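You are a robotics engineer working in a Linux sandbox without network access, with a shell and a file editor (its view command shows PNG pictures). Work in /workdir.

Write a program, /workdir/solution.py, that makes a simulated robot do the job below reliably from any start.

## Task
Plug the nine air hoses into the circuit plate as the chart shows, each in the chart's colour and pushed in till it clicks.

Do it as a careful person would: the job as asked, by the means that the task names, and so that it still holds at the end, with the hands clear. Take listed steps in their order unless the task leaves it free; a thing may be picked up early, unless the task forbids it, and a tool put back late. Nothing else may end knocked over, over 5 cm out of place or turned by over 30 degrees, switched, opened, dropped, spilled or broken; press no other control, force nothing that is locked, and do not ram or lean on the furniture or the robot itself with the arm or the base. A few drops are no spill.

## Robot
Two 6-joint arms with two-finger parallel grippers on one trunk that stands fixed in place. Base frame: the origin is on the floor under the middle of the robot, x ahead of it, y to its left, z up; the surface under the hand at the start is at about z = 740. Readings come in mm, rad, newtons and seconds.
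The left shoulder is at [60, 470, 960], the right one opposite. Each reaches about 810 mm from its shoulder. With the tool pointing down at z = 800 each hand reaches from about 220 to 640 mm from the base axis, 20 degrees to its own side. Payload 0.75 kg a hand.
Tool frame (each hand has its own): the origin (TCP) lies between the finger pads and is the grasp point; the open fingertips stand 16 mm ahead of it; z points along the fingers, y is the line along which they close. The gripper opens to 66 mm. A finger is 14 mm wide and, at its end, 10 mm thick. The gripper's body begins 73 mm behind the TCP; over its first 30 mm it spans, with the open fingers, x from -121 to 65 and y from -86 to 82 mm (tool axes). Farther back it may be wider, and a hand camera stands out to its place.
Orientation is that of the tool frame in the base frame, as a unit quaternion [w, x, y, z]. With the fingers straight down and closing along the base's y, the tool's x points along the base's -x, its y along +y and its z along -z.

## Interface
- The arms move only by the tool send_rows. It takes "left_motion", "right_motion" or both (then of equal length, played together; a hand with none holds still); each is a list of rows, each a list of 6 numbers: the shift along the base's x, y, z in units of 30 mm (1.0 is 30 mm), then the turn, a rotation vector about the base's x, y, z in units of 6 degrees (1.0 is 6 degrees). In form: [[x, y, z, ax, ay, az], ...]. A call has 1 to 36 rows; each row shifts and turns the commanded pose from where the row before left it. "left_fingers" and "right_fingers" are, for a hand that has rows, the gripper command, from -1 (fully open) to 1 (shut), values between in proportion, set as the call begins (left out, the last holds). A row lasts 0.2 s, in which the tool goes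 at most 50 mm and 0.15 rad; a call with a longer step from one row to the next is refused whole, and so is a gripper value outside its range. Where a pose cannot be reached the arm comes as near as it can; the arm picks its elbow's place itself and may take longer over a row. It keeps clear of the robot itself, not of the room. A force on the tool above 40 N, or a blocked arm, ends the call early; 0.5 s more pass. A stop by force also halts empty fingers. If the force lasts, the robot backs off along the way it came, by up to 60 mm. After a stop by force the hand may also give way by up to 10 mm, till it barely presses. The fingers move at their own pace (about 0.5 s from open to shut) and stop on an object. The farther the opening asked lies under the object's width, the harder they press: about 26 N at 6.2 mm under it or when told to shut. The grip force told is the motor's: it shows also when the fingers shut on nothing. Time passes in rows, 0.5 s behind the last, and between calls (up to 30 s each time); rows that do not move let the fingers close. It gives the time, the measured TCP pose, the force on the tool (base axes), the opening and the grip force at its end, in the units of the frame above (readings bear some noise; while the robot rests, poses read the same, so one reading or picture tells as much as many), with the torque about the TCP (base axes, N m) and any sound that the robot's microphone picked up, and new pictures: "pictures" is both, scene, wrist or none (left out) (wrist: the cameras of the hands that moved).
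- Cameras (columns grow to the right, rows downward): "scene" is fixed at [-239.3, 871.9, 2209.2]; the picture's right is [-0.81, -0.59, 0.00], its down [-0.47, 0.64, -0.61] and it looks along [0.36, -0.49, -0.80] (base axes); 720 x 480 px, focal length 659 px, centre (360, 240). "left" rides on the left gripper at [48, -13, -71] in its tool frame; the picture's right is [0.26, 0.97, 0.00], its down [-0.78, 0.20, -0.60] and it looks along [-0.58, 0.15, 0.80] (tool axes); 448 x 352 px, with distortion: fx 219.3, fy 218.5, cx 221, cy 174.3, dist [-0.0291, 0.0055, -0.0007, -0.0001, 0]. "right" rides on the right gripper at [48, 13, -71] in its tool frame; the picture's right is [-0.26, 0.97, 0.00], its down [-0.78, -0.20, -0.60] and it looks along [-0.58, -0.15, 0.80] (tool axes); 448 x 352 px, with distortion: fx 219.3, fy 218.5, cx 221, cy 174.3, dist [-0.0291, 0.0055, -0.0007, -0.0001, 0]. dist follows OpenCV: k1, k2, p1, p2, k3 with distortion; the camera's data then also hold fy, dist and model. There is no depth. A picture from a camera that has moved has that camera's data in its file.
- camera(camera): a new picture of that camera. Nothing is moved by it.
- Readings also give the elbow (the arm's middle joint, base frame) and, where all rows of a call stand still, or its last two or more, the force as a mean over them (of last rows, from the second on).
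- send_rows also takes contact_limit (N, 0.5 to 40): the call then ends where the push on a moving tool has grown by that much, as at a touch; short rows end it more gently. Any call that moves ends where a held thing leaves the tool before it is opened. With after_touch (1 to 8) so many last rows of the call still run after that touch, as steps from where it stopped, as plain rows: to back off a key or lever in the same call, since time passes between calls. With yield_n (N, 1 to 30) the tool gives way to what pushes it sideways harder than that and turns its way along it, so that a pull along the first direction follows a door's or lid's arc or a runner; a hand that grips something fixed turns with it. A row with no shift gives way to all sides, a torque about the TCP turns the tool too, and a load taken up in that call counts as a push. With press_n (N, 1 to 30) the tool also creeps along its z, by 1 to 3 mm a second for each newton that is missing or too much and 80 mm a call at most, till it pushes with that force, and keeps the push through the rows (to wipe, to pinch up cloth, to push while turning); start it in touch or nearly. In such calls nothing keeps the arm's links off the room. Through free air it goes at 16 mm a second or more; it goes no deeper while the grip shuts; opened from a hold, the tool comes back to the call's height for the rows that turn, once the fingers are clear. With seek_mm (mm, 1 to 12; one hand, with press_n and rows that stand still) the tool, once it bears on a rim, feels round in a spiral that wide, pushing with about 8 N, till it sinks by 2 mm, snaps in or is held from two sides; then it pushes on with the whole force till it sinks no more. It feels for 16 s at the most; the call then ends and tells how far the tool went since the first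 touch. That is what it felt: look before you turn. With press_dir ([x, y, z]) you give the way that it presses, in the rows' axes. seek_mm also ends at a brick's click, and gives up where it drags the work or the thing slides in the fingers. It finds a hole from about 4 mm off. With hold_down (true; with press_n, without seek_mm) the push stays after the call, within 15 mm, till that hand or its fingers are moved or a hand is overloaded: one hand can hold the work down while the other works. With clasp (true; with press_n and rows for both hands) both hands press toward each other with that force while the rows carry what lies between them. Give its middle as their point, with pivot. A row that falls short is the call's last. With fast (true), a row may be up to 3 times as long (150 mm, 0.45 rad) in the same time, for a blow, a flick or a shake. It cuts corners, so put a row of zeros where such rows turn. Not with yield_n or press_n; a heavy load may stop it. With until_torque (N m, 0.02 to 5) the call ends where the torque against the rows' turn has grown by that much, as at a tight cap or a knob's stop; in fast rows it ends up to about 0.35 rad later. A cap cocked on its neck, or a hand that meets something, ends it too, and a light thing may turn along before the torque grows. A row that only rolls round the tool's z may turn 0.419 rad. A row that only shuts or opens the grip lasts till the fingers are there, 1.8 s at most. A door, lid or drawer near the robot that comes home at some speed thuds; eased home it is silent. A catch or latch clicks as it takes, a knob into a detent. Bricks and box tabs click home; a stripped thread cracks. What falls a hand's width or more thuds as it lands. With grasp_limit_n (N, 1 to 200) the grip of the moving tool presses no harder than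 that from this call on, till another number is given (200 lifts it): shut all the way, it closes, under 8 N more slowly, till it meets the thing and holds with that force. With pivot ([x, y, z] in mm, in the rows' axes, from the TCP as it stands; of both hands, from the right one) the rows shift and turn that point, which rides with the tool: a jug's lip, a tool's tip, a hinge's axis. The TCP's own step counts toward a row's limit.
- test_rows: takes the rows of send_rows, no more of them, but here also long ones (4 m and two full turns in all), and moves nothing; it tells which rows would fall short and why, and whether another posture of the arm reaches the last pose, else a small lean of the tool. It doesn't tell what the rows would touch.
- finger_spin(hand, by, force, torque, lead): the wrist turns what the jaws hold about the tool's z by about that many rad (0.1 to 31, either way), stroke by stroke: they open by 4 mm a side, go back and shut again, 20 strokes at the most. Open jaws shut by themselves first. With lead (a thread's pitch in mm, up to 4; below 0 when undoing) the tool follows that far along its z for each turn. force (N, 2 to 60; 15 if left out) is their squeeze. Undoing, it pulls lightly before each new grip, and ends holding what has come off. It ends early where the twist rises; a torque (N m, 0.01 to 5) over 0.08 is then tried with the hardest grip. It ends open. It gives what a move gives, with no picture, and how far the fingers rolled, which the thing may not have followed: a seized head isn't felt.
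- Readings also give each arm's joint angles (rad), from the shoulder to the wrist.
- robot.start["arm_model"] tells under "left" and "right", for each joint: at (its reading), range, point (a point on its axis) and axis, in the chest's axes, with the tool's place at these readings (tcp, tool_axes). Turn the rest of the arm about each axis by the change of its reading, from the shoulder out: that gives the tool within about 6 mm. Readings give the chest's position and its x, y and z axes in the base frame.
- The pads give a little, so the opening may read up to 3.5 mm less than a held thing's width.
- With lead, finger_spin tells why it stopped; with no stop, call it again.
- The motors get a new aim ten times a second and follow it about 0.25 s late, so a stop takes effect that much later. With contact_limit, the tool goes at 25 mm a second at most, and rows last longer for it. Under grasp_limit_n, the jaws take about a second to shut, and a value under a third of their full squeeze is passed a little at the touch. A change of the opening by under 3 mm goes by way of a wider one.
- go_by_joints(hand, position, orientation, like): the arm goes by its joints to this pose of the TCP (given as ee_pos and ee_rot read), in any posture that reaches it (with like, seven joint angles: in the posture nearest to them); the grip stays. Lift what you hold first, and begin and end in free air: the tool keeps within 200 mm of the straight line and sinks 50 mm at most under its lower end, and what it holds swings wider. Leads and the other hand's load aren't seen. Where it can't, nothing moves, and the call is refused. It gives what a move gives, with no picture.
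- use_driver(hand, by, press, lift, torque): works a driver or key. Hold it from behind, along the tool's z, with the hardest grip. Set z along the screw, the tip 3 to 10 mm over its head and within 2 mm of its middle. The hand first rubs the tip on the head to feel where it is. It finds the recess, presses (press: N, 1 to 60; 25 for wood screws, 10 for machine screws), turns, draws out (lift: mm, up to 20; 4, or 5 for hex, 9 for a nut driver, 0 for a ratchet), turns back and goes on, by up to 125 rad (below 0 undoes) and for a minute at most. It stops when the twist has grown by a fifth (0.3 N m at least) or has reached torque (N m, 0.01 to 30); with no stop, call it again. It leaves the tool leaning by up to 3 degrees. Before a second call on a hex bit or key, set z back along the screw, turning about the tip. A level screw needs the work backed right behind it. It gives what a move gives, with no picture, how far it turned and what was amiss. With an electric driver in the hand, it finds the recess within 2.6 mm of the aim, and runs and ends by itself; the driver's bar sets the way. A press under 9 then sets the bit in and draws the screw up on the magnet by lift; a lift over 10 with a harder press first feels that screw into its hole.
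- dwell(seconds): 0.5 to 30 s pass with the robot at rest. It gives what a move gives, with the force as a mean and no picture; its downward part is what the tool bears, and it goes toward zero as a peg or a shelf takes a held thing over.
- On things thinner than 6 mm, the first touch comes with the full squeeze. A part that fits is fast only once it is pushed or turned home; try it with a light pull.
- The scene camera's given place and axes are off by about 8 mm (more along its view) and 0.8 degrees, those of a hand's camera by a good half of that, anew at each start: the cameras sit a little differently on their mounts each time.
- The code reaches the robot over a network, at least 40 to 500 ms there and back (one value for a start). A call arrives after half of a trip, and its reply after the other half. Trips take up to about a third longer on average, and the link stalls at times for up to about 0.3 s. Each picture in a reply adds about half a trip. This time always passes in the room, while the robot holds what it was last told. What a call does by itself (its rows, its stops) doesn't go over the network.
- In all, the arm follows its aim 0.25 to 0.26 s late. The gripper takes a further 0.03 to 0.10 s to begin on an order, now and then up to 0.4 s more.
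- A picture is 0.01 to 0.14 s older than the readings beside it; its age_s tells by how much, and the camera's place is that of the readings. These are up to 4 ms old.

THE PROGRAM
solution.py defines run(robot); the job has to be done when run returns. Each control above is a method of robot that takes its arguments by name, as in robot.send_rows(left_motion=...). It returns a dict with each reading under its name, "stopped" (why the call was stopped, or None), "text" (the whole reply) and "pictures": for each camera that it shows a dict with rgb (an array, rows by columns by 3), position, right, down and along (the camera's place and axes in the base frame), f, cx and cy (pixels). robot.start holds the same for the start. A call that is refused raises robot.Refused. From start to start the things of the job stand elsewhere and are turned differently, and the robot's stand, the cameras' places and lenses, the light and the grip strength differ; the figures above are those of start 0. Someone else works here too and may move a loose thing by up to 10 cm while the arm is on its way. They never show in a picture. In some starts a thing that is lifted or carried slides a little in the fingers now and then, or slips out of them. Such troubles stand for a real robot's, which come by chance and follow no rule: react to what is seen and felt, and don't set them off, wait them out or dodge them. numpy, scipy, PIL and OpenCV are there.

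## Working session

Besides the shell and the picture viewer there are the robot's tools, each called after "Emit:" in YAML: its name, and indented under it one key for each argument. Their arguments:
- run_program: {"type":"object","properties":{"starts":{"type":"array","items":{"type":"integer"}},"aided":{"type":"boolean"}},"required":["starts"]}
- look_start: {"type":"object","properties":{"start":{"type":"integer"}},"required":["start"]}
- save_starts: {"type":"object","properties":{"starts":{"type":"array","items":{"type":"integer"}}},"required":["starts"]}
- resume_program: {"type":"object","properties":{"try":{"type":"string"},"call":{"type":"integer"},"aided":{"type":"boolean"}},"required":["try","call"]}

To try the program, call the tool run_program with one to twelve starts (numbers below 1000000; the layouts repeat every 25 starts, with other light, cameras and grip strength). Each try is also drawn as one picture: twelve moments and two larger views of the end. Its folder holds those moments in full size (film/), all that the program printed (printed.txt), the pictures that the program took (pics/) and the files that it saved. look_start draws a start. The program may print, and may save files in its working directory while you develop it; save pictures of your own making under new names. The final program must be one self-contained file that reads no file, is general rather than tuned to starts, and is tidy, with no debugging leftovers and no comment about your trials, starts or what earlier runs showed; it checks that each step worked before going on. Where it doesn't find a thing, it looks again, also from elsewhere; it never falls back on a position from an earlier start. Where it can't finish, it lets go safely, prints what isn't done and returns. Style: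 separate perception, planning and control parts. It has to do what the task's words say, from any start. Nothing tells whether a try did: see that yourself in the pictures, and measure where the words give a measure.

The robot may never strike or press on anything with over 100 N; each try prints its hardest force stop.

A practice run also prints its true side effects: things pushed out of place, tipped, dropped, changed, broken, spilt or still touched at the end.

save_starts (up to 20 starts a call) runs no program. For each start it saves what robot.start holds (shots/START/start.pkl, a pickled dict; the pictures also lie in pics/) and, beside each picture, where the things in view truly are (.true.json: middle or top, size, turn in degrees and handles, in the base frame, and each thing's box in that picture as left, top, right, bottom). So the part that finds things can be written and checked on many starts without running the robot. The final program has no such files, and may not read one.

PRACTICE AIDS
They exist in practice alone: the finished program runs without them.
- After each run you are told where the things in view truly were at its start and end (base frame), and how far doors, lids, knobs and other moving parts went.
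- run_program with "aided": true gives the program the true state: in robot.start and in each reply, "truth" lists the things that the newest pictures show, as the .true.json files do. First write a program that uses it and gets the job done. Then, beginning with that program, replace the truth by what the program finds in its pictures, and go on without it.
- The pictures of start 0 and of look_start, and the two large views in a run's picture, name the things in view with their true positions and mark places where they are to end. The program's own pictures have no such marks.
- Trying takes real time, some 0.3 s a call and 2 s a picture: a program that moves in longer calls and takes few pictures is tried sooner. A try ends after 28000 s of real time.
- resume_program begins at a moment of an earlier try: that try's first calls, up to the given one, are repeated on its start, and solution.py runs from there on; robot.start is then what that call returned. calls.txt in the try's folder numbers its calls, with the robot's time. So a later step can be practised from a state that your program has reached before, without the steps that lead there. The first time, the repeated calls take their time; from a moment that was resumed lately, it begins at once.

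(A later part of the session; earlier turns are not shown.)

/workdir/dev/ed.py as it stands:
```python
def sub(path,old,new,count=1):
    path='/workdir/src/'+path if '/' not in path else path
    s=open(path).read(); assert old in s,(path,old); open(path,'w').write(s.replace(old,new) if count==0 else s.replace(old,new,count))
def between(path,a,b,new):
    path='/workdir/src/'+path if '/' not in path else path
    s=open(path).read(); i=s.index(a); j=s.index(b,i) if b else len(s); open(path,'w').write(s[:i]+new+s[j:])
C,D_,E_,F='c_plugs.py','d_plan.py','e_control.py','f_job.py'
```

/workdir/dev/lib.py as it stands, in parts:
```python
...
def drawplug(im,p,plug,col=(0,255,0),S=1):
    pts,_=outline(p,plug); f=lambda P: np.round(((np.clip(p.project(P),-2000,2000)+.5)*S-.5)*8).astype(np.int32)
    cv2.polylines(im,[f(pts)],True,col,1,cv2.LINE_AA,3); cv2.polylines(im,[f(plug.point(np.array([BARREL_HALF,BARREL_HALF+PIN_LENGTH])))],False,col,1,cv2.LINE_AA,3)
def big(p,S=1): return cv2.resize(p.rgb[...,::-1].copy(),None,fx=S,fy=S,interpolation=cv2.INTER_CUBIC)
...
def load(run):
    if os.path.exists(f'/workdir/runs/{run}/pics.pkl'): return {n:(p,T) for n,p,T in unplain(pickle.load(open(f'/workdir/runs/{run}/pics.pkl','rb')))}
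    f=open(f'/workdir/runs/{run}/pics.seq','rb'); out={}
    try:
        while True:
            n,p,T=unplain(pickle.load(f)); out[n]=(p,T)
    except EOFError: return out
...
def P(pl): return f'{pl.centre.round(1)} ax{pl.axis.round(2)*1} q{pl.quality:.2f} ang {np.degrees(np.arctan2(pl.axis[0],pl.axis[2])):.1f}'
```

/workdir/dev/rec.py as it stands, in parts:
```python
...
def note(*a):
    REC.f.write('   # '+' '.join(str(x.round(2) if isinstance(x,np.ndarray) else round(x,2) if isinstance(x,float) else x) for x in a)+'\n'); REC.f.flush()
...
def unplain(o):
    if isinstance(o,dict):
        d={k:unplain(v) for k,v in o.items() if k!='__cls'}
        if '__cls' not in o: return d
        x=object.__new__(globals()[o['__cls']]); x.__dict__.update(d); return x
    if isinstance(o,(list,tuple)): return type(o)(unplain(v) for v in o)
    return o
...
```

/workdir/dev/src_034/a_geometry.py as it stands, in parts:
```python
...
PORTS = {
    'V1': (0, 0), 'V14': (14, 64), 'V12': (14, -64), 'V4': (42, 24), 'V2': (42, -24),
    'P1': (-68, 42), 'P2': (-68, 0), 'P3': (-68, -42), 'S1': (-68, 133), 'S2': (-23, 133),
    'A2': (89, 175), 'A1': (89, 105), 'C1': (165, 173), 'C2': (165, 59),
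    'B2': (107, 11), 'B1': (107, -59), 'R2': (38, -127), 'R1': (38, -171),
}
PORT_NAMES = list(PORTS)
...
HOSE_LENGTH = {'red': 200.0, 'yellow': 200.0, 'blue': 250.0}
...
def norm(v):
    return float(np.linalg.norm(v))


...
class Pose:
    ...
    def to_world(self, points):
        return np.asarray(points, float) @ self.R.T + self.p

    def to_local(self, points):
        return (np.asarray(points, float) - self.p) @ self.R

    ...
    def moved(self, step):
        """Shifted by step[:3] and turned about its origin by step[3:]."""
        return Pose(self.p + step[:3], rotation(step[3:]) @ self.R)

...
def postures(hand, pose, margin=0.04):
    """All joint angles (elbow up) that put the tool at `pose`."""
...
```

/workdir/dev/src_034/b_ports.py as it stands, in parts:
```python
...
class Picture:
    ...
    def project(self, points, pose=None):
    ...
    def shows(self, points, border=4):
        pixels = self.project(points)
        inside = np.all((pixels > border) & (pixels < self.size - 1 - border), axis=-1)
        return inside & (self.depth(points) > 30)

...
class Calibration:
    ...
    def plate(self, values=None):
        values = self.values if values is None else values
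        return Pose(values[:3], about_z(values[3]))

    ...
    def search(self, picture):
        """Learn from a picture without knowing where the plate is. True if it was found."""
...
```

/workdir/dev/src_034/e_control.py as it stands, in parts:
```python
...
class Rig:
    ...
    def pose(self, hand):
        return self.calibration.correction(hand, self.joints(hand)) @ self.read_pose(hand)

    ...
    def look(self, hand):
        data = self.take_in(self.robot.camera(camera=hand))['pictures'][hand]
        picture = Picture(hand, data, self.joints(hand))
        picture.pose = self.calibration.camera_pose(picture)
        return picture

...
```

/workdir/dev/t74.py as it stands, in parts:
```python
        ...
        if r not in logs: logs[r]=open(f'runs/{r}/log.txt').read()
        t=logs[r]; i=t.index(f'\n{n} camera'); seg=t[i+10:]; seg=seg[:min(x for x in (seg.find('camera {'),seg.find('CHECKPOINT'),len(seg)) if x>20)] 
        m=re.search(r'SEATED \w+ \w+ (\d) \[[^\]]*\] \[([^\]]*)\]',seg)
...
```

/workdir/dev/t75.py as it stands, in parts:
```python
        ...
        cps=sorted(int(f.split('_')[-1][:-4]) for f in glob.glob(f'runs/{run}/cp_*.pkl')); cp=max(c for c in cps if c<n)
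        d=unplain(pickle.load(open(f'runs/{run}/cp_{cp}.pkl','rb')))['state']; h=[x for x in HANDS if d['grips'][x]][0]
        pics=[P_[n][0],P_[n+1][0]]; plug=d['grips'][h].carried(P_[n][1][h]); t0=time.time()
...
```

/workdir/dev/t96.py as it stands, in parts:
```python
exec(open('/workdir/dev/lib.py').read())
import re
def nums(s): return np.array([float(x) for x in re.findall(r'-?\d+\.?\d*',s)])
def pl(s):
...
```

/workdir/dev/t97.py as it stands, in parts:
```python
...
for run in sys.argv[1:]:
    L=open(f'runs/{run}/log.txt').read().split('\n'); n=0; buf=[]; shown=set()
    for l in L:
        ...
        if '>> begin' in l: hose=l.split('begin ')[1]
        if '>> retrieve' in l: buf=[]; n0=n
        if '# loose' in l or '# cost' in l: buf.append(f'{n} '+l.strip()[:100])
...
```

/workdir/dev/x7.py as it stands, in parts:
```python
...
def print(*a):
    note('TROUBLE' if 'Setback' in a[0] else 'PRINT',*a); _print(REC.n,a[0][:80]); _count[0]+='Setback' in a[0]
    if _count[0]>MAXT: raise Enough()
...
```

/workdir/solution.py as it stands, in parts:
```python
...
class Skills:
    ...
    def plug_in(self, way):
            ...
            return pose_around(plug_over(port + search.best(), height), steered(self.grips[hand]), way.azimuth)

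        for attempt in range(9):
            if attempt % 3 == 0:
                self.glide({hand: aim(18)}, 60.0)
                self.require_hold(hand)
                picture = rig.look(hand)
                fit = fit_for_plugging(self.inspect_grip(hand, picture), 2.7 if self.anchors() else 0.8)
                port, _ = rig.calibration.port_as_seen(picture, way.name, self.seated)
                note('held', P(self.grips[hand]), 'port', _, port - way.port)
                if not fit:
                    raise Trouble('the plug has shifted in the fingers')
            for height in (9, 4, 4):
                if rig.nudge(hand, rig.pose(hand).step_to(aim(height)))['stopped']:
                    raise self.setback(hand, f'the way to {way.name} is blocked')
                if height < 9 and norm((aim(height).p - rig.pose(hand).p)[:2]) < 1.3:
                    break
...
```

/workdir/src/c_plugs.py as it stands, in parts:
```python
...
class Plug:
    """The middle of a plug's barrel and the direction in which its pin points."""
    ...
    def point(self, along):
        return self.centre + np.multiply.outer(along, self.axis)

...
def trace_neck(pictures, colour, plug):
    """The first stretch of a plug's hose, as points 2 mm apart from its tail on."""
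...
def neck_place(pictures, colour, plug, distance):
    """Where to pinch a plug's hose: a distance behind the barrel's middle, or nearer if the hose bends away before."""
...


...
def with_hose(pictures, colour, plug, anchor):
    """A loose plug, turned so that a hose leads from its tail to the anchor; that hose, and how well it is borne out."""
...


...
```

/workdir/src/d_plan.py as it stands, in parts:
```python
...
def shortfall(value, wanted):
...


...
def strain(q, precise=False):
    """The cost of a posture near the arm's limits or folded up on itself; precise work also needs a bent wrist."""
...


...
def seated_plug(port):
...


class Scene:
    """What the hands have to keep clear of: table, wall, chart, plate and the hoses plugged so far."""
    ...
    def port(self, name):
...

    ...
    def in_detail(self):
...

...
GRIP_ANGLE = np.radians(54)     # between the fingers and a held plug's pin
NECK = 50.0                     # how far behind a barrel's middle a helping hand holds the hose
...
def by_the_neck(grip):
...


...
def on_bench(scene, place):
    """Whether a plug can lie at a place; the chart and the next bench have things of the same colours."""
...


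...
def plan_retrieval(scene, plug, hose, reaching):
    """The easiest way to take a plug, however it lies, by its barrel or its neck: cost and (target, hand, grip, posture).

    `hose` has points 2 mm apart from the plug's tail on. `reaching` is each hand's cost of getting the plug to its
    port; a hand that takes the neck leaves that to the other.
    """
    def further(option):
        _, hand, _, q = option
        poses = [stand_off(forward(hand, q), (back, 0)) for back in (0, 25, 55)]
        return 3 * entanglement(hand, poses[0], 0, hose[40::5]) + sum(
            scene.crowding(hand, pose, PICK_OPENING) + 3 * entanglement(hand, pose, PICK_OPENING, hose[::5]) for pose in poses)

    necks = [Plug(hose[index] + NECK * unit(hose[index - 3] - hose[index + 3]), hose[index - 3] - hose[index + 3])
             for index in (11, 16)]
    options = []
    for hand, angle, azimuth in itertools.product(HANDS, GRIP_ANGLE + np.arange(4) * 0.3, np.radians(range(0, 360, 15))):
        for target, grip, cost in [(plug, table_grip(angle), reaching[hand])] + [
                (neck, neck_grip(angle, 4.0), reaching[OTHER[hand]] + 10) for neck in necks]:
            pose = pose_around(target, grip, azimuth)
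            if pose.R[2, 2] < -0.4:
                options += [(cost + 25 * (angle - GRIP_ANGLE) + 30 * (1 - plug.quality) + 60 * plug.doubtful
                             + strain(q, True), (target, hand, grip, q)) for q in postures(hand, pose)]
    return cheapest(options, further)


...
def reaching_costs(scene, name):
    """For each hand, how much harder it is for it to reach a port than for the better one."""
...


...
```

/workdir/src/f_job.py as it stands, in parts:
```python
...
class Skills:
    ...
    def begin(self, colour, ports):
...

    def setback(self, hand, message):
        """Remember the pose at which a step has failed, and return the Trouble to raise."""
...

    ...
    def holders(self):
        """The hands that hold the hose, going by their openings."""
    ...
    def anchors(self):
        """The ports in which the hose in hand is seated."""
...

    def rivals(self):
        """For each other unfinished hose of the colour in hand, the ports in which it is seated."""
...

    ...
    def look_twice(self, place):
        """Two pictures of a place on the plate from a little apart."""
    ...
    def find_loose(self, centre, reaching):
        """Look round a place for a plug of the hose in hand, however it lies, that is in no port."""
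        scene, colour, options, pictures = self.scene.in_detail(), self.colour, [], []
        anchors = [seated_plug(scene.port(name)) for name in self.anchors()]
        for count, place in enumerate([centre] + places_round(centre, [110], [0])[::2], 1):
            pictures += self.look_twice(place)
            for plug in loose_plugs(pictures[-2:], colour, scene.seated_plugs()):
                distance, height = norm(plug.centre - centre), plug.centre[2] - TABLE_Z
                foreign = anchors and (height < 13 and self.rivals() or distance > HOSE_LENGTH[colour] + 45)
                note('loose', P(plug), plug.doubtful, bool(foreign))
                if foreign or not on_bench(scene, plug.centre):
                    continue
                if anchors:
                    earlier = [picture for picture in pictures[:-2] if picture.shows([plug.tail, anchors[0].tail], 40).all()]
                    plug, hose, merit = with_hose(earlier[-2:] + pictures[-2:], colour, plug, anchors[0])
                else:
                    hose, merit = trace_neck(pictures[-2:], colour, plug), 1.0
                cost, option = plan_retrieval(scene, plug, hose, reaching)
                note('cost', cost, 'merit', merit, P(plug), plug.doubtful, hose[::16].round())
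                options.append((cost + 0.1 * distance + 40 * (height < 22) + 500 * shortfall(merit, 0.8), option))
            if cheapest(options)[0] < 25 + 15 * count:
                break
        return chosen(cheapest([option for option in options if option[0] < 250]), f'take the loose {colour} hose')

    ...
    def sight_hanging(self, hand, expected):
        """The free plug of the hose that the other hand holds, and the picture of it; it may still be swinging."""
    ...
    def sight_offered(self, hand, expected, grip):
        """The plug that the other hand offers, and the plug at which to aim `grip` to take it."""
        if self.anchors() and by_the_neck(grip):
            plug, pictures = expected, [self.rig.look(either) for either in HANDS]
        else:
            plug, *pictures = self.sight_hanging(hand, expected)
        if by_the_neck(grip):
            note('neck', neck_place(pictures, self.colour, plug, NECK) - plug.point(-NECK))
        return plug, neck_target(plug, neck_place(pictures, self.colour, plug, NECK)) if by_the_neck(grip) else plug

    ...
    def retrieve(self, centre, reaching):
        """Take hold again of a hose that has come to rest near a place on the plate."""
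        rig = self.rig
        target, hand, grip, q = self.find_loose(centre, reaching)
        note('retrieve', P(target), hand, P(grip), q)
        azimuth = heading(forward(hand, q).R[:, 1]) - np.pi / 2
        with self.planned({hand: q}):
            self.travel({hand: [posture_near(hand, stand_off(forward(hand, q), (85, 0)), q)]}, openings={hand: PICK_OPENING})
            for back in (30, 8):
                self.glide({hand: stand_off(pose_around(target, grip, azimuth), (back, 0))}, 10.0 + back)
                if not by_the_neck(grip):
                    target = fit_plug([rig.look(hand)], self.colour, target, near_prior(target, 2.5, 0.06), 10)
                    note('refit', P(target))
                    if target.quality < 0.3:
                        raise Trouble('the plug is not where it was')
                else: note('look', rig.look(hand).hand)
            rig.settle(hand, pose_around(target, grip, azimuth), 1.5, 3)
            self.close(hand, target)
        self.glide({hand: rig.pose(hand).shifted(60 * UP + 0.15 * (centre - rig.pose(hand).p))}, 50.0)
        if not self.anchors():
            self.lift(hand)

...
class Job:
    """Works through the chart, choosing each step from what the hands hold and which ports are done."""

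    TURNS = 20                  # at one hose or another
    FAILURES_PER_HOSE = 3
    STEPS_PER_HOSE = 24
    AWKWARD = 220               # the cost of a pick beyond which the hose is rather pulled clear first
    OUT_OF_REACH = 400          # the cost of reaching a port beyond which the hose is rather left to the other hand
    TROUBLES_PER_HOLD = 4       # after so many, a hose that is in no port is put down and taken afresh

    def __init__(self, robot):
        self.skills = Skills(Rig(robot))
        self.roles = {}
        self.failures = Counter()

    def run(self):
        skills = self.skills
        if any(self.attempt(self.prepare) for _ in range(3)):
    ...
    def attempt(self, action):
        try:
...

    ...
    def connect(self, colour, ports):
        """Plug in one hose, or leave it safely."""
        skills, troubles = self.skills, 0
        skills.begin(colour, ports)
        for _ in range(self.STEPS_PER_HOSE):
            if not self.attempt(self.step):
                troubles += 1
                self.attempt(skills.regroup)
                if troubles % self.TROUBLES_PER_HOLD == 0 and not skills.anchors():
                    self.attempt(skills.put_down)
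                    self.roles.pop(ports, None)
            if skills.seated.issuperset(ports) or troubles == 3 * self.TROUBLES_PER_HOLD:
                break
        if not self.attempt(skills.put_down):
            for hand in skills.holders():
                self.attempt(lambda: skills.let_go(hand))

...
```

```bash
cd /workdir; cat > dev/t98.py <<'E'
exec(open('/workdir/dev/lib.py').read())
import re
def nums(s): return np.array([float(x) for x in re.findall(r'-?\d+\.?\d*',s)])
def pl(s):
    m=re.search(r'\[([^\]]*)\] ax\[([^\]]*)\] q([\d.]+)',s); return Plug(nums(m[1]),nums(m[2]),float(m[3]))
ims=[]; seen=[]
for run in sys.argv[1:]:
    pics=load(run); L=open(f'runs/{run}/log.txt').read().split('\n'); n=0
    for l in L:
        m=re.match(r'(\d+) ',l)
        if m: n=int(m[1])
        if 'CHECKPOINT' in l: cp=l.split()[2]
        if '>> retrieve' in l: n0=n
        if '# loose' in l and l.endswith('True'):
            plug=pl(l); plug.doubtful=l.split()[-2]=='True'
            if plug.centre[2]>755 or plug.centre[0]>600: continue
            d=unplain(pickle.load(open(f'runs/{run}/cp_{cp}.pkl','rb'))); st=d['state']; sc=Scene(d['rig'].calibration.plate(),st['seated']).in_detail()
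            an=[x for x in st['ports'] if x in st['seated']]
            if not an: continue
            A=seated_plug(sc.port(an[0])); colour=st['colour']; dist=norm(plug.centre-A.centre)
            if dist>HOSE_LENGTH[colour]+45: continue
            if sum(r==run and a==an[0] and norm(c-plug.centre)<15 for r,a,c in seen)>=2: continue
            seen.append((run,an[0],plug.centre))
            ps=[pics[k][0] for k in sorted(pics) if n0<k<=n]
            earlier=[p for p in ps[:-2] if p.shows([plug.tail,A.tail],40).all()]
            use=earlier[-2:]+ps[-2:]
            p2,hose,merit=with_hose(use,colour,plug,A)
            name,=set(st['ports'])-set(an)
            c,o=plan_retrieval(sc,p2,hose,reaching_costs(sc,name))
            print(run,n,colour,an,P(p2),p2.doubtful,'dist',round(dist),'merit',round(merit,2),'cost',round(c),o and by_the_neck(o[2]),flush=True)
            im=big(ps[-1],1); drawplug(im,ps[-1],p2); cv2.polylines(im,[ps[-1].project(hose).astype(np.int32)],False,(0,255,0),1); cv2.putText(im,f'{run[-3:]} {n} {merit:.2f}',(3,14),0,.5,(255,255,255)); ims.append(im)
cv2.imwrite('v/m.png',np.vstack([np.hstack((ims+[0*ims[0]]*6)[i:i+4]) for i in range(0,len(ims),4)]))
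E
export OMP_NUM_THREADS=1; time python3 dev/t98.py 035_start120 035_start121 035_start134 035_start137
```

```text
035_start121 279 red ['B1'] [ 503.7 -312.4  743.3] ax[0.95 0.19 0.24] q0.97 ang 75.8 True dist 193 merit 0.11 cost 72 True
035_start121 963 red ['A2'] [434.  193.  749.2] ax[-0.63  0.09 -0.77] q0.96 ang -140.7 False dist 108 merit 0.73 cost 1 False
035_start121 973 red ['A2'] [434.4 193.5 745.5] ax[-1.   -0.05 -0.  ] q0.94 ang -90.0 False dist 111 merit 0.75 cost 25 False
035_start121 978 red ['A2'] [426.9 150.4 746.9] ax[-0.69 -0.54  0.48] q0.72 ang -55.2 True dist 79 merit 0.55 cost 231 False
035_start121 1014 red ['A2'] [427.2 150.5 746.1] ax[ 0.73  0.68 -0.07] q0.83 ang 95.5 False dist 80 merit 0.46 cost 113 False
035_start121 1632 blue ['P3'] [ 394.4 -313.9  747. ] ax[ 0.49 -0.61 -0.62] q0.94 ang 141.7 False dist 232 merit 0.85 cost 2 False
035_start121 1668 blue ['P3'] [ 394.2 -313.7  747.5] ax[ 0.49 -0.61 -0.62] q0.92 ang 141.7 False dist 231 merit 0.84 cost 2 False
035_start121 2101 blue ['V1'] [ 177.5 -150.   741.2] ax[-0.55 -0.69 -0.46] q0.78 ang -129.9 False dist 208 merit 0.86 cost 193 True
035_start121 2111 blue ['V1'] [ 393.7 -313.9  748.2] ax[ 0.44 -0.65 -0.62] q0.95 ang 144.6 False dist 250 merit 0.43 cost 12 True
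035_start121 2137 blue ['V1'] [ 177.7 -150.   741.4] ax[-0.53 -0.68 -0.5 ] q0.77 ang -133.3 False dist 208 merit 0.85 cost 187 True
035_start121 2147 blue ['V1'] [ 393.6 -313.5  749. ] ax[ 0.44 -0.66 -0.62] q0.94 ang 144.6 False dist 249 merit 0.43 cost 13 True
035_start137 1186 blue ['P3'] [ 324.7 -294.7  748.7] ax[ 0.99 -0.14  0.07] q0.90 ang 86.0 False dist 195 merit 0.66 cost 114 False
035_start137 1206 blue ['P3'] [ 324.9 -294.4  752.2] ax[ 0.91 -0.22 -0.36] q1.00 ang 111.6 False dist 194 merit 0.72 cost 87 False
035_start137 1708 blue ['V1'] [198.9  26.2 751.2] ax[-0.33  0.87  0.36] q0.96 ang -42.5 False dist 196 merit 0.8 cost 538 True
035_start137 1713 blue ['V1'] [ 325.7 -288.9  752.9] ax[ 0.82 -0.31 -0.48] q0.88 ang 120.3 False dist 230 merit 0.19 cost 29 True
035_start137 1718 blue ['V1'] [ 326.1 -288.7  751.6] ax[ 0.92 -0.26 -0.28] q0.84 ang 106.9 False dist 230 merit 0.11 cost 15 True
035_start137 1739 blue ['V1'] [198.3  26.6 749.1] ax[-0.49  0.83 -0.26] q0.68 ang -118.0 False dist 197 merit 0.74 cost 48 True
035_start137 2343 blue ['P1'] [214.6  27.1 749.7] ax[0.33 0.83 0.45] q0.97 ang 36.3 False dist 111 merit 0.63 cost 713 False
035_start137 2348 blue ['P1'] [213.9  26.7 750.6] ax[ 0.34  0.87 -0.36] q1.00 ang 136.6 True dist 111 merit 0.49 cost 255 False
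real	1m41.655s
user	0m20.665s
sys	0m1.524s
```

```bash
cd /workdir; cat > /tmp/e.py <<'E'
exec(open('/workdir/dev/ed.py').read())
sub(D_,'''            if pose.R[2, 2] < -0.4:
                options += [(cost + 25 * (angle - GRIP_ANGLE) + 30 * (1 - plug.quality) + 60 * plug.doubtful
                             + strain(q, True), (target, hand, grip, q)) for q in postures(hand, pose)]
''','''            if pose.R[2, 2] < -0.4:
                cost += 300 * shortfall(plug.axis @ pose.R[:, 0], 0.6)      # a hose keeps its bend in the fingers
                options += [(cost + 25 * (angle - GRIP_ANGLE) + 30 * (1 - plug.quality) + 60 * plug.doubtful
                             + strain(q, True), (target, hand, grip, q)) for q in postures(hand, pose)]
''')
sub(F,'''            pictures += self.look_twice(place)
''','''            pictures += self.look_twice(place + self.random.uniform(-1, 1, 3) * [30, 30, 0] * (count > 1))
''')
sub(F,'''                foreign = anchors and (height < 13 and self.rivals() or distance > HOSE_LENGTH[colour] + 45)
                note('loose', P(plug), plug.doubtful, bool(foreign))
                if foreign or not on_bench(scene, plug.centre):
                    continue
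''','''                note('loose', P(plug), plug.doubtful)
                if anchors and distance > HOSE_LENGTH[colour] + 45 or not on_bench(scene, plug.centre):
                    continue
''')
sub(F,'''                    hose, merit = trace_neck(pictures[-2:], colour, plug), 1.0
''','''                    hose, merit = trace_neck(pictures[-2:], colour, plug), 1.0
                if height < 13 and merit < 0.65 and self.rivals():      # one of the hoses that lie on the table
                    continue
''')
sub(F,'''            plug, *pictures = self.sight_hanging(hand, expected)
        if by_the_neck(grip):
            note('neck', neck_place(pictures, self.colour, plug, NECK) - plug.point(-NECK))
''','''            plug, *pictures = self.sight_hanging(hand, expected)
            if plug.axis[2] > -0.62:
                raise self.setback(hand, 'the plug hangs askew')
''')
sub(F,'''                else: note('look', rig.look(hand).hand)
''','')
between(F,'''        skills, troubles = self.skills, 0
''','''        if not self.attempt(skills.put_down):
''','''        skills, troubles, with_hold = self.skills, 0, Counter()
        skills.begin(colour, ports)
        for _ in range(self.STEPS_PER_HOSE):
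            if not self.attempt(self.step):
                troubles += 1
                self.attempt(skills.regroup)
                stage = len(skills.anchors())
                with_hold[stage] += bool(skills.holders())
                if with_hold[stage] == self.TROUBLES_PER_HOLD:
                    self.attempt(skills.put_down)
                    del with_hold[stage]
                    self.roles.pop(ports, None)
            if skills.seated.issuperset(ports) or troubles == self.TROUBLES_PER_TURN:
                break
''')
sub(F,'''    TROUBLES_PER_HOLD = 4       # after so many, a hose that is in no port is put down and taken afresh
''','''    TROUBLES_PER_HOLD = 4       # after so many, a hose is put down and taken afresh
    TROUBLES_PER_TURN = 12
''')
E
cat dev/ed.py; python3 /tmp/e.py; sed -n '/def connect/,/def step(/p' src/f_job.py; grep -h "# hanging \[" runs/03[14]_*/log.txt | sed -E 's/.*ax\[([^]]*)\].*/\1/' | awk '{print $3}' | sort -g | tail -15 | tr '\n' ' '
```

```text
def sub(path,old,new,count=1):
    path='/workdir/src/'+path if '/' not in path else path
    s=open(path).read(); assert old in s,(path,old); open(path,'w').write(s.replace(old,new) if count==0 else s.replace(old,new,count))
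def between(path,a,b,new):
    path='/workdir/src/'+path if '/' not in path else path
    s=open(path).read(); i=s.index(a); j=s.index(b,i) if b else len(s); open(path,'w').write(s[:i]+new+s[j:])
C,D_,E_,F='c_plugs.py','d_plan.py','e_control.py','f_job.py'
    def connect(self, colour, ports):
        """Plug in one hose, or leave it safely."""
        skills, troubles, with_hold = self.skills, 0, Counter()
        skills.begin(colour, ports)
        for _ in range(self.STEPS_PER_HOSE):
            if not self.attempt(self.step):
                troubles += 1
                self.attempt(skills.regroup)
                stage = len(skills.anchors())
                with_hold[stage] += bool(skills.holders())
                if with_hold[stage] == self.TROUBLES_PER_HOLD:
                    self.attempt(skills.put_down)
                    del with_hold[stage]
                    self.roles.pop(ports, None)
            if skills.seated.issuperset(ports) or troubles == self.TROUBLES_PER_TURN:
                break
        if not self.attempt(skills.put_down):
            for hand in skills.holders():
                self.attempt(lambda: skills.let_go(hand))

    def step(self):
-0.84 -0.84 -0.83 -0.83 -0.83 -0.83 -0.82 -0.82 -0.8 -0.79 -0.78 -0.77 -0.76 -0.76 -0.74 
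```

```bash
cd /workdir; cat src/a_geometry.py; grep -n "note(\|P(" src/*.py | cut -c1-150
```

```text
"""Plug nine air hoses into the pneumatic circuit plate.

Each hose is lifted by one plug and passed from hand to hand until both hands
hold a plug pin down. The plugs are then guided into their ports by the hand
cameras and pushed till they click. Lengths are in mm, angles in rad unless a
name says degrees, and places are in the robot's base frame.
"""
import itertools
from collections import Counter
from contextlib import contextmanager
from functools import cached_property, lru_cache

import cv2
import numpy as np
from scipy import ndimage

# =============================================================================
# The job and its parts
# =============================================================================

# The chart: colour and the two ports of every hose, in an order that leaves the hands room.
CHART = [
    ('red', 'A2', 'C1'), ('red', 'B2', 'C2'), ('red', 'V2', 'B1'), ('red', 'V4', 'A1'),
    ('yellow', 'R2', 'V12'), ('blue', 'P3', 'R1'), ('blue', 'P2', 'V1'), ('yellow', 'S2', 'V14'), ('blue', 'P1', 'S1'),
]
# The mouths of the ports in the plate's own frame.
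PORTS = {
    'V1': (0, 0), 'V14': (14, 64), 'V12': (14, -64), 'V4': (42, 24), 'V2': (42, -24),
    'P1': (-68, 42), 'P2': (-68, 0), 'P3': (-68, -42), 'S1': (-68, 133), 'S2': (-23, 133),
    'A2': (89, 175), 'A1': (89, 105), 'C1': (165, 173), 'C2': (165, 59),
    'B2': (107, 11), 'B1': (107, -59), 'R2': (38, -127), 'R1': (38, -171),
}
PORT_NAMES = list(PORTS)
PORT_COLOURS = {name: colour for colour, *ports in CHART for name in ports}
PORT_LAYOUT = np.array([PORTS[name] + (0,) for name in PORT_NAMES], float)
# Boxes in the plate's frame (x from and to, y from and to, top): one over the whole plate, and one for each part.
PLATE_OUTLINE = np.array([(-100, 185, -205, 205, 2)])
PLATE_PARTS = np.array([
    (-108, 212, -208, 208, -42), (-75, 245, -206, -188, -29), (-28, 57, -85, 85, -12), (-95, -54, -64, 64, -12), (-96, -6, 112, 199, -12),
    (61, 103, 88, 192, -12), (79, 121, -76, 28, -12), (135, 181, 41, 191, -12), (9, 83, -191, -108, -12),
    (-68, -32, 158, 194, 2), (79, 99, 130, 150, 2), (97, 117, -34, -14, 2), (148, 168, -30, 41, -12),
    (83, 145, -135, -100, -12), *((x - 8, x + 8, y - 8, y + 8, 0) for x, y in PORTS.values())])
TABLE_Z = 740.0
PORT_HEIGHT = 52.5          # of a port's mouth over the table
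HOSE_LENGTH = {'red': 200.0, 'yellow': 200.0, 'blue': 250.0}
BARREL_RADIUS = 6.75
BARREL_HALF = 13.5          # half the length of a plug's coloured barrel
PIN_LENGTH = 9.0
FERRULE_LENGTH = 8.5

# =============================================================================
# Geometry and kinematics
# =============================================================================

HANDS = ('left', 'right')
OTHER = {'left': 'right', 'right': 'left'}
SIDE = {'left': 1.0, 'right': -1.0}
UP = np.array([0.0, 0.0, 1.0])
SHOULDER = {hand: np.array([60.0, 470.0 * SIDE[hand], 960.0]) for hand in HANDS}
PLATFORM_EDGE = np.array([180.0, 0.0, 830.0])      # the front upper edge of the platform that carries the arms
UPPER_ARM = np.array([59.55, 0.0, 300.0])
FOREARM = 300.0
WRIST_TO_TCP = 199.8
JOINT_LOW = np.array([-3.054, -1.815, 0.035, -3.054, -1.833, -3.054])
JOINT_HIGH = np.array([3.054, 1.222, 3.107, 3.054, 2.199, 3.054])
JOINT_STIFFNESS = 1000 * np.array([200.0, 250.0, 230.0, 120.0, 180.0, 15.0])    # N mm per rad
FINGERS_DOWN = np.diag([-1.0, 1.0, -1.0])
FINGERTIP = 16.0            # ahead of the TCP
FINGER_HALF = 7.0           # half a fingertip's width
CAMERA_SEAT = np.array([48.0, 0.0, -71.0])      # in the tool's frame, to within its offset to one side


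def norm(v):
    return float(np.linalg.norm(v))


def unit(v):
    return np.asarray(v, float) / max(norm(v), 1e-9)


def angle_between(a, b):
    return float(np.arccos(np.clip(unit(a) @ unit(b), -1, 1)))


def heading(v):
    return float(np.arctan2(v[1], v[0]))


def perpendiculars(axis):
    first = unit(np.cross(axis, np.eye(3)[np.argmin(np.abs(axis))]))
    return first, np.cross(axis, first)


def rotation(vector):
    return cv2.Rodrigues(np.array(vector, float))[0]


def rotation_vector(R):
    sine = np.array([R[2, 1] - R[1, 2], R[0, 2] - R[2, 0], R[1, 0] - R[0, 1]]) / 2
    angle = np.arctan2(norm(sine), (np.trace(R) - 1) / 2)
    return unit(sine) * angle if angle < 3.0 else cv2.Rodrigues(R)[0].ravel()


def about_y(angle):
    c, s = np.cos(angle), np.sin(angle)
    return np.array([[c, 0, s], [0, 1.0, 0], [-s, 0, c]])


def about_z(angle):
    c, s = np.cos(angle), np.sin(angle)
    return np.array([[c, -s, 0], [s, c, 0], [0, 0, 1.0]])


def from_quaternion(q):
    q = unit(q)
    return rotation(unit(q[1:]) * 2 * np.arctan2(norm(q[1:]), q[0]))


def to_quaternion(R):
    v = rotation_vector(R)
    return [float(c) for c in np.r_[np.cos(norm(v) / 2), np.sin(norm(v) / 2) * unit(v)]]


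def leaning(azimuth, tilt):
    """Fingers pointing towards `azimuth`, `tilt` off straight down, the camera low."""
    return about_z(azimuth) @ about_y(-tilt) @ FINGERS_DOWN


class Pose:
    """A rigid frame: origin p and axes R."""

    def __init__(self, p, R):
        self.p = np.array(p, float)
        self.R = np.array(R, float)

    def __matmul__(self, other):
        return Pose(self.p + self.R @ other.p, self.R @ other.R)

    def inverse(self):
        return Pose(-self.R.T @ self.p, self.R.T)

    def to_world(self, points):
        return np.asarray(points, float) @ self.R.T + self.p

    def to_local(self, points):
        return (np.asarray(points, float) - self.p) @ self.R

    def shifted(self, shift):
        return Pose(self.p + shift, self.R)

    def moved(self, step):
        """Shifted by step[:3] and turned about its origin by step[3:]."""
        return Pose(self.p + step[:3], rotation(step[3:]) @ self.R)

    def step_to(self, other):
        return np.r_[other.p - self.p, rotation_vector(other.R @ self.R.T)]


def arm_frames(hand, q):
    """The elbow's place, the wrist's place and the tool's pose at joint angles q."""
    sign = -SIDE[hand]
    upper = about_z(sign * q[0]) @ about_y(q[1])
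    elbow = SHOULDER[hand] + upper @ UPPER_ARM
    fore = upper @ about_y(q[2])
    wrist = elbow + fore[:, 2] * FOREARM
    R = fore @ about_z(sign * q[3]) @ about_y(q[4]) @ about_z(sign * q[5])
    return elbow, wrist, Pose(wrist + R[:, 2] * WRIST_TO_TCP, R)


def forward(hand, q):
    return arm_frames(hand, q)[2]


def postures(hand, pose, margin=0.04):
    """All joint angles (elbow up) that put the tool at `pose`."""
    sign = -SIDE[hand]
    wrist = pose.p - pose.R[:, 2] * WRIST_TO_TCP - SHOULDER[hand]
    upper, offset = norm(UPPER_ARM), np.arctan2(UPPER_ARM[0], UPPER_ARM[2])
    cosine = (wrist @ wrist - upper ** 2 - FOREARM ** 2) / (2 * upper * FOREARM)
    if abs(cosine) > 1:
        return []
    bend = np.arccos(cosine)
    waist = heading(wrist)
    shoulder = (np.arctan2(norm(wrist[:2]), wrist[2]) - offset
                - np.arctan2(FOREARM * np.sin(bend), upper + FOREARM * cosine))
    M = (about_z(waist) @ about_y(shoulder + bend + offset)).T @ pose.R
    found = []
    for flip in (1, -1):
        q = np.array([sign * waist, shoulder, bend + offset,
                      sign * np.arctan2(flip * M[1, 2], flip * M[0, 2]),
                      flip * np.arccos(np.clip(M[2, 2], -1, 1)),
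                      sign * np.arctan2(flip * M[2, 1], -flip * M[2, 0])])
        if np.all(q > JOINT_LOW + margin) and np.all(q < JOINT_HIGH - margin):
            found.append(q)
    return found


def nearest_posture(hand, pose, like, margin=0.04):
    return min(postures(hand, pose, margin), key=lambda q: norm(q - like), default=None)


def derivative(function, x, steps):
    """Numerical Jacobian of a vector function."""
    value = function(x)
    return np.array([(function(x + step * e) - value) / step
                     for e, step in zip(np.eye(len(x)), np.broadcast_to(steps, len(x)))]).T


def robust_fit(errors, spread, rounds=5, prior=None):
    """The step x, expected near 0 within `spread`, that makes most of errors(x) and all of prior(x) small."""
    spread = np.array(spread, float)
    x = np.zeros(len(spread))
    for _ in range(rounds):
        error, J = errors(x), derivative(errors, x, spread * 1e-4)
        weighted = J.T / (1 + (error / 2) ** 2)
        matrix, vector = weighted @ J + np.diag(spread ** -2), weighted @ error + x / spread ** 2
        if prior:
            J = derivative(prior, x, spread * 1e-4)
            matrix, vector = matrix + J.T @ J, vector + J.T @ prior(x)
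        x -= np.linalg.solve(matrix, vector)
    return x


def arm_jacobian(hand, q):
    here = forward(hand, q)
    return derivative(lambda x: here.step_to(forward(hand, x)), q, 1e-5)


def deflection(hand, q, force):
    """How far the soft joints have to be commanded beyond q for the tool to exert a force."""
    return force @ arm_jacobian(hand, q)[:3] / JOINT_STIFFNESS


def joint_angles(reply, hand):
    return np.array(reply[hand + '_joint angles'], float)[[0, 1, 3, 4, 5, 6]]

src/f_job.py:208:                note('loose', P(plug), plug.doubtful)
src/f_job.py:219:                note('cost', cost, 'merit', merit, P(plug), plug.doubtful, hose[::16].round())
src/f_job.py:241:                    note('checked', port, not empty)
src/f_job.py:245:        note('unchecked', self.unchecked)
src/f_job.py:270:            note('hanging', plug and P(plug))
src/f_job.py:356:        note('retrieve', P(target), hand, P(grip), q)
src/f_job.py:364:                    note('refit', P(target))
src/f_job.py:387:                note('SHIFT', handover.place - plug.centre)
src/f_job.py:463:                note('held', P(self.grips[hand]), 'port', _, port - way.port)
src/f_job.py:471:            note('above', (self.tip(hand) - port) @ about_z(way.azimuth), 'for', search.best() @ about_z(way.azimuth))
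src/f_job.py:475:            note('landing', landing @ about_z(way.azimuth))
src/f_job.py:477:                note('SEATED', way.name, hand, attempt, landing @ about_z(way.azimuth), (self.tip(hand) - port) @ about_z(way.azimuth
src/f_job.py:489:            note('JAMMED')
src/f_job.py:498:                note('SILENT')
src/f_job.py:520:            note('push', force, offset)
```

```bash
cd /workdir; cat src/b_ports.py
```

```text
# =============================================================================
# Perception: pictures, ports and self-calibration
# =============================================================================

TINTS = {'red': (2, 0.60), 'yellow': (47, 0.72), 'blue': (216, 0.55)}     # hue and saturation
_TURN = np.linspace(0, 2 * np.pi, 24, endpoint=False)
CIRCLE = np.c_[np.cos(_TURN), np.sin(_TURN), np.zeros_like(_TURN)]


class Picture:
    """A hand camera's picture. `pose` is the best estimate of where it was taken."""

    def __init__(self, hand, data, joints):
        self.hand = hand
        self.joints = joints
        self.rgb = np.asarray(data['rgb'])
        self.size = np.array(self.rgb.shape[1::-1])
        self.focal = np.array([data['f'], data.get('fy', data['f'])], float)
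        self.centre = np.array([data['cx'], data['cy']], float)
        self.distortion = np.array(data.get('dist', np.zeros(5)), float)
        axes = np.array([data['right'], data['down'], data['along']], float).T
        self.reported = Pose(data['position'], rotation(rotation_vector(axes)))
        self.pose = self.reported
        self._purity = {}

    def project(self, points, pose=None):
        local = (pose or self.pose).to_local(points)
        x, y = np.moveaxis(local[..., :2] / np.maximum(local[..., 2:], 1e-3), -1, 0)
        k1, k2, p1, p2, _ = self.distortion
        r2 = np.minimum(x * x + y * y, 4.0)
        radial = 1 + k1 * r2 + k2 * r2 * r2
        bent = np.stack([x * radial + 2 * p1 * x * y + p2 * (r2 + 2 * x * x),
                         y * radial + 2 * p2 * x * y + p1 * (r2 + 2 * y * y)], -1)
        return bent * self.focal + self.centre

    def rays(self, pixels):
        """Directions through pixels, scaled to unit depth."""
        plain = (np.array(pixels, float).reshape(-1, 1, 2) - self.centre) / self.focal
        plain = cv2.undistortPoints(plain, np.eye(3), self.distortion).reshape(-1, 2)
        return np.c_[plain, np.ones(len(plain))] @ self.pose.R.T

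    def on_level(self, pixels, z):
        rays = self.rays(pixels)
        return self.pose.p + rays * ((z - self.pose.p[2]) / np.minimum(rays[:, 2:], -1e-3))

    def depth(self, points):
        return self.pose.to_local(points)[..., 2]

    def shows(self, points, border=4):
        pixels = self.project(points)
        inside = np.all((pixels > border) & (pixels < self.size - 1 - border), axis=-1)
        return inside & (self.depth(points) > 30)

    @cached_property
    def colours(self):
        """The picture with its colour cast removed; most of the room is grey."""
        image = self.rgb.astype(np.float32)
        lit = image[::4, ::4].reshape(-1, 3)
        lit = lit[(lit.mean(1) > 45) & (lit.max(1) < 245)]
        if len(lit) < 100:
            return image
        tint = lit / lit.mean(1, keepdims=True)
        spread = np.abs(tint - 1).max(1)
        grey = tint[spread <= max(0.2, np.percentile(spread, 10))]
        return image / np.median(grey, axis=0)

    @cached_property
    def brightness(self):
        return np.ascontiguousarray(self.colours[..., :2].mean(2))

    @cached_property
    def brass(self):
        return np.clip(self.brightness - self.colours[..., 2], 0, None)

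    def purity(self, colour):
        """Per pixel, how much it has of a hose's colour: about 1 on it and 0 off it."""
        if colour not in self._purity:
            hue, saturation = TINTS[colour]
            top, bottom = self.colours.max(2), self.colours.min(2)
            hues = cv2.cvtColor(self.colours / 255, cv2.COLOR_RGB2HSV)[..., 0]
            off = np.abs((hues - hue + 180) % 360 - 180)
            self._purity[colour] = np.clip((top - bottom - 5) / (top + 5) / saturation, 0, 1) * np.clip(
                (24 - off) / 10, 0, 1)
        return self._purity[colour]


def sample(image, pixels):
    """Interpolated values of an image at an array of pixels."""
    flat = np.asarray(pixels, np.float32).reshape(-1, 1, 2)
    values = cv2.remap(image, flat, None, cv2.INTER_LINEAR, borderMode=cv2.BORDER_REPLICATE)
    return values.reshape(np.shape(pixels)[:-1] + image.shape[2:])


def paint(shapes, centre, half):
    """Antialiased patch of convex shapes (pixel outlines with a value each)."""
    fine = 4
    patch = np.zeros(((2 * half + 1) * fine,) * 2, np.uint8)
    for outline, value in shapes:
        hull = cv2.convexHull(outline.astype(np.float32))[:, 0]
        corners = np.round(((hull - centre + half + 0.5) * fine - 0.5) * 16).astype(np.int32)
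        cv2.fillConvexPoly(patch, corners, value, cv2.LINE_8, 4)
    return cv2.resize(patch.astype(np.float32) / 255, (2 * half + 1,) * 2, interpolation=cv2.INTER_AREA)


def match_template(image, template, weight, centre, radius):
    """Best weighted correlation within `radius` pixels of `centre`: pixel and score."""
    side = template.shape[0] + 2 * radius
    window = cv2.getRectSubPix(image, (side, side), (float(centre[0]), float(centre[1])))
    weight = weight / weight.sum()
    template = cv2.GaussianBlur(template, (0, 0), 0.8)
    template = template - (template * weight).sum()
    template /= np.sqrt((template * template * weight).sum()) + 1e-6

    def correlate(values, kernel):
        return cv2.matchTemplate(values, kernel.astype(np.float32), cv2.TM_CCORR)

    variance = correlate(window * window, weight) - correlate(window, weight) ** 2
    score = correlate(window, template * weight) / np.sqrt(np.maximum(variance, 0) + 9)
    row, column = np.unravel_index(score.argmax(), score.shape)
    if not (0 < row < 2 * radius and 0 < column < 2 * radius):
        return np.array(centre), 0.0
    offset = [0.5 * (a - c) / (a - 2 * b + c - 1e-9)
              for a, b, c in (score[row, column - 1:column + 2], score[row - 1:row + 2, column])]
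    return centre + np.array([column, row]) + offset - radius, float(score[row, column])


def find_port(picture, place, tolerance):
    """The pixel of the empty port expected within `tolerance` mm of `place`, or None."""
    sight = picture.pose.p - place
    if not picture.shows(place) or norm(sight) > 420 or unit(sight)[2] < 0.2:
        return None

    def ring(radius, height=0.0):
        return picture.project(place + radius * CIRCLE + height * UP)

    centre = picture.project(place)
    body = np.vstack([ring(8), ring(8, -6.5)])
    half = int(np.abs(body - centre).max() * 1.3 + 3)
    if half > 70:
        return None
    radius = int(tolerance * picture.focal[0] / picture.depth(place) + 2)
    collar, collar_score = match_template(
        picture.brass, paint([(body, 200), (ring(8), 255), (ring(3.9, 0.3), 0)], centre, half),
        paint([(np.vstack([ring(10.5, 1.5), ring(10.5, -8)]), 255)], centre, half), centre, radius)
    if collar_score < 0.72:
        return None
    hole, hole_score = match_template(
        picture.brightness, paint([(ring(8), 255), (ring(3.2, 0.3), 0)], centre, half),
        paint([(ring(6), 255)], centre, half), collar, 3)
    return hole if hole_score > 0.6 and norm(hole - collar) < 1.8 else None


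def guess_plate_poses(picture, port_z):
    """Likely poses of the plate, best first, from the brass spots in one picture."""
    mask = (picture.brass > np.maximum(14, 0.2 * picture.brightness)).astype(np.uint8)
    mask = cv2.morphologyEx(mask, cv2.MORPH_CLOSE, np.ones((3, 3), np.uint8))
    _, _, stats, centres = cv2.connectedComponentsWithStats(mask)
    if len(centres) < 5:
        return []
    spots = picture.on_level(centres[1:], port_z - 2)
    depth = picture.depth(spots)
    area = stats[1:, cv2.CC_STAT_AREA] * (depth / picture.focal[0]) ** 2
    keep = (area > 70) & (area < 600) & (depth < 450)
    spots, pixels = spots[keep], centres[1:][keep]
    guesses = {}
    for spot, port, yaw in itertools.product(spots, PORT_LAYOUT, np.radians(np.arange(-16, 17, 4))):
        plate = Pose(spot - about_z(yaw) @ port, about_z(yaw))
        gaps = np.linalg.norm(plate.to_world(PORT_LAYOUT)[:, None] - spots, axis=2)
        close = np.flatnonzero(gaps.min(1) < 14)
        if len(close) >= 5:
            guesses[tuple(close), tuple(gaps.argmin(1)[close])] = plate
    poses = []
    for ports, matches in sorted(guesses, key=lambda pairs: -len(pairs[0]))[:8]:
        plate, layout = guesses[ports, matches], PORT_LAYOUT[list(ports)] - 2 * UP
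        step = robust_fit(lambda x: (picture.project(plate.moved(x).to_world(layout))
                                     - pixels[list(matches)]).ravel() / 2, [25] * 3 + [0.1] * 3)
        poses.append(plate.moved(step))
    return poses


def find_ports(picture, plate, tolerance, skip=()):
    """Pixels of the empty ports, by their index in the layout."""
    pixels = {index: find_port(picture, place, tolerance)
              for index, place in enumerate(plate.to_world(PORT_LAYOUT)) if PORT_NAMES[index] not in skip}
    return {index: pixel for index, pixel in pixels.items() if pixel is not None}


class Calibration:
    """Estimates the plate's pose, the joints' zero errors and the cameras' seats from the ports."""

    ARM = {'left': 4, 'right': 16}      # where an arm's 6 joint and 6 seat values begin
    ARM_SPREAD = [0.012, 0.012, 0.012, 0.04, 0.03, 0.04, 3.0, 3.0, 5.0, 0.007, 0.007, 0.007]
    SPREAD = np.array([300.0, 300.0, 1.0, 0.2] + ARM_SPREAD * 2)
    MEAN = np.r_[400.0, -80.0, TABLE_Z + PORT_HEIGHT, np.zeros(25)]
    VIEW_NOISE = np.array([0.5] * 3 + [0.002] * 3)
    PIXEL_NOISE = 0.35

    def __init__(self):
        self.values = self.MEAN.copy()
        self.sightings = []
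        self.terms = []

    def plate(self, values=None):
        values = self.values if values is None else values
        return Pose(values[:3], about_z(values[3]))

    def port(self, name):
        return self.plate().to_world(PORT_LAYOUT[PORT_NAMES.index(name)])

    def joint_errors(self, hand):
        return self.values[self.ARM[hand]:][:6]

    def correction(self, hand, joints, values=None):
        """The rigid motion from where the readings put the hand to where it is."""
        errors = (self.values if values is None else values)[self.ARM[hand]:][:6]
        return forward(hand, joints + errors) @ forward(hand, joints).inverse()

    def camera_pose(self, picture, values=None):
        values = self.values if values is None else values
        seat = values[self.ARM[picture.hand] + 6:][:6]
        return (self.correction(picture.hand, picture.joints, values) @ picture.reported
                @ Pose(seat[:3], rotation(seat[3:])))

    def search(self, picture):
        """Learn from a picture without knowing where the plate is. True if it was found."""
        picture.pose = self.camera_pose(picture)
        options = [find_ports(picture, plate, 5) for plate in guess_plate_poses(picture, self.values[2])]
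        found = max(options, key=len, default={})
        if len(found) < 6:
            return False
        self.sightings.append((picture, found))
        self.refit()
        return True

    def learn(self, picture, tolerance=5, skip=()):
        """Learn from the ports that a picture shows near their expected places."""
        picture.pose = self.camera_pose(picture)
        found = find_ports(picture, self.plate(), tolerance, skip)
        if len(found) >= 2:
            self.sightings.append((picture, found))
            self.terms.append(self._linearise(picture, found))
            self._solve()
            picture.pose = self.camera_pose(picture)
        return found

    def port_as_seen(self, picture, name, skip=()):
        """A port's place in the frame of one picture, and whether the picture shows the port empty."""
        found = find_ports(picture, self.plate(), 3, skip)
        if not found:
            return self.port(name), False
        places, seen = self.plate().to_world(PORT_LAYOUT[list(found)]), np.array(list(found.values()))
        step = robust_fit(lambda x: (picture.project(places, picture.pose.moved(x)) - seen).ravel() / self.PIXEL_NOISE,
                          self.VIEW_NOISE * 1.5, 3)
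        place = picture.pose.to_world(picture.pose.moved(step).to_local(self.port(name)))
        return place, PORT_NAMES.index(name) in found

    def refit(self):
        for _ in range(4):
            self.terms = [self._linearise(*sighting) for sighting in self.sightings]
            self._solve()

    def _linearise(self, picture, found):
        layout, seen = PORT_LAYOUT[list(found)], np.array(list(found.values())).ravel()

        def pixels(x):
            camera = self.camera_pose(picture, x[:-6]).moved(x[-6:])
            return picture.project(self.plate(x).to_world(layout), camera).ravel()

        x = np.r_[self.values, np.zeros(6)]
        slopes = derivative(pixels, x, 1e-5)
        J, view = slopes[:, :-6], slopes[:, -6:] * self.VIEW_NOISE
        error = seen - pixels(x)
        loose = view * 100
        stray = error - loose @ np.linalg.solve(loose.T @ loose + np.eye(6), loose.T @ error)
        noise = self.PIXEL_NOISE ** 2 + np.maximum(np.abs(stray) - 0.5, 0) ** 2 * 4
        weight = np.linalg.inv(view @ view.T + np.diag(noise))
        return J.T @ weight @ J, J.T @ weight @ (error + J @ self.values)

    def _solve(self):
        matrix = np.diag(self.SPREAD ** -2) + sum(term[0] for term in self.terms)
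        vector = self.MEAN * self.SPREAD ** -2 + sum(term[1] for term in self.terms)
        self.values = np.linalg.solve(matrix, vector)
```

```bash
cd /workdir; cat > /tmp/e.py <<'E'
exec(open('/workdir/dev/ed.py').read())
B='b_ports.py'
sub(B,'''        """A port's place in the frame of one picture, and whether the picture shows the port empty."""''','''        """A port's place in the frame of one picture, going by the empty ports in it."""''')
sub(B,'''            return self.port(name), False
''','''            return self.port(name)
''')
sub(B,'''        place = picture.pose.to_world(picture.pose.moved(step).to_local(self.port(name)))
        return place, PORT_NAMES.index(name) in found
''','''        return picture.pose.to_world(picture.pose.moved(step).to_local(self.port(name)))
''')
sub(F,"port, _ = rig.calibration","port = rig.calibration")
sub(F,"'port', _, port - way.port","'port', port - way.port")
sub('a_geometry.py','''    (-108, 212, -208, 208, -42), (-75, 245, -206, -188, -29), (-28, 57, -85, 85, -12), (-95, -54, -64, 64, -12), (-96, -6, 112, 199, -12),
    (61, 103, 88, 192, -12), (79, 121, -76, 28, -12), (135, 181, 41, 191, -12), (9, 83, -191, -108, -12),
    (-68, -32, 158, 194, 2), (79, 99, 130, 150, 2), (97, 117, -34, -14, 2), (148, 168, -30, 41, -12),
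    (83, 145, -135, -100, -12), *((x - 8, x + 8, y - 8, y + 8, 0) for x, y in PORTS.values())])
''','''    (-108, 212, -208, 208, -42), (-75, 245, -206, -188, -29), (-28, 57, -85, 85, -12), (-95, -54, -64, 64, -12),
    (-96, -6, 112, 199, -12), (61, 103, 88, 192, -12), (79, 121, -76, 28, -12), (135, 181, 41, 191, -12),
    (9, 83, -191, -108, -12), (-68, -32, 158, 194, 2), (79, 99, 130, 150, 2), (97, 117, -34, -14, 2),
    (148, 168, -30, 41, -12), (83, 145, -135, -100, -12),
    *((x - 8, x + 8, y - 8, y + 8, 0) for x, y in PORTS.values())])
''')
E
python3 /tmp/e.py
cat > dev/final.sh <<'E'
#!/bin/bash
cd /workdir; cat src/[a-f]_*.py | grep -v -E '^\s*note\(' > solution.py; python3 -m py_compile solution.py && grep -n -E 'note\(|\bP\(' solution.py; wc -l solution.py
E
chmod +x dev/final.sh; dev/final.sh; python3 dev/names.py; python3 -m pyflakes solution.py 2>&1 | head; awk 'length>120' solution.py | wc -l; awk '{print length}' solution.py | sort -n | tail -3
```

```text
2476 solution.py
unused ['REC', 'run']
python3.13: No module named pyflakes
32
127
127
129
```

```bash
cd /workdir; grep -c REC solution.py; cat dev/names.py; cp solution.py dev/solution_036.py; rm -rf dev/src_036; cp -r src dev/src_036; df -h /workdir | tail -1
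```

```text
1
# crude check for undefined global names
import symtable,builtins,sys
src=open('/workdir/solution.py').read(); top=symtable.symtable(src,'s','exec')
defined={s.get_name() for s in top.get_symbols() if s.is_assigned() or s.is_imported() or s.is_namespace()}|set(dir(builtins))|{'REC'}
used=set()
def walk(t):
    for s in t.get_symbols():
        if s.is_global() and s.is_referenced():
            used.add(s.get_name())
            if s.get_name() not in defined: print('undefined',s.get_name(),'in',t.get_name())
    for c in t.get_children(): walk(c)
walk(top)
print('unused',[n for n in sorted(defined-used-set(dir(builtins)))])
/dev/vda        252G   20G   62G  25% /
```

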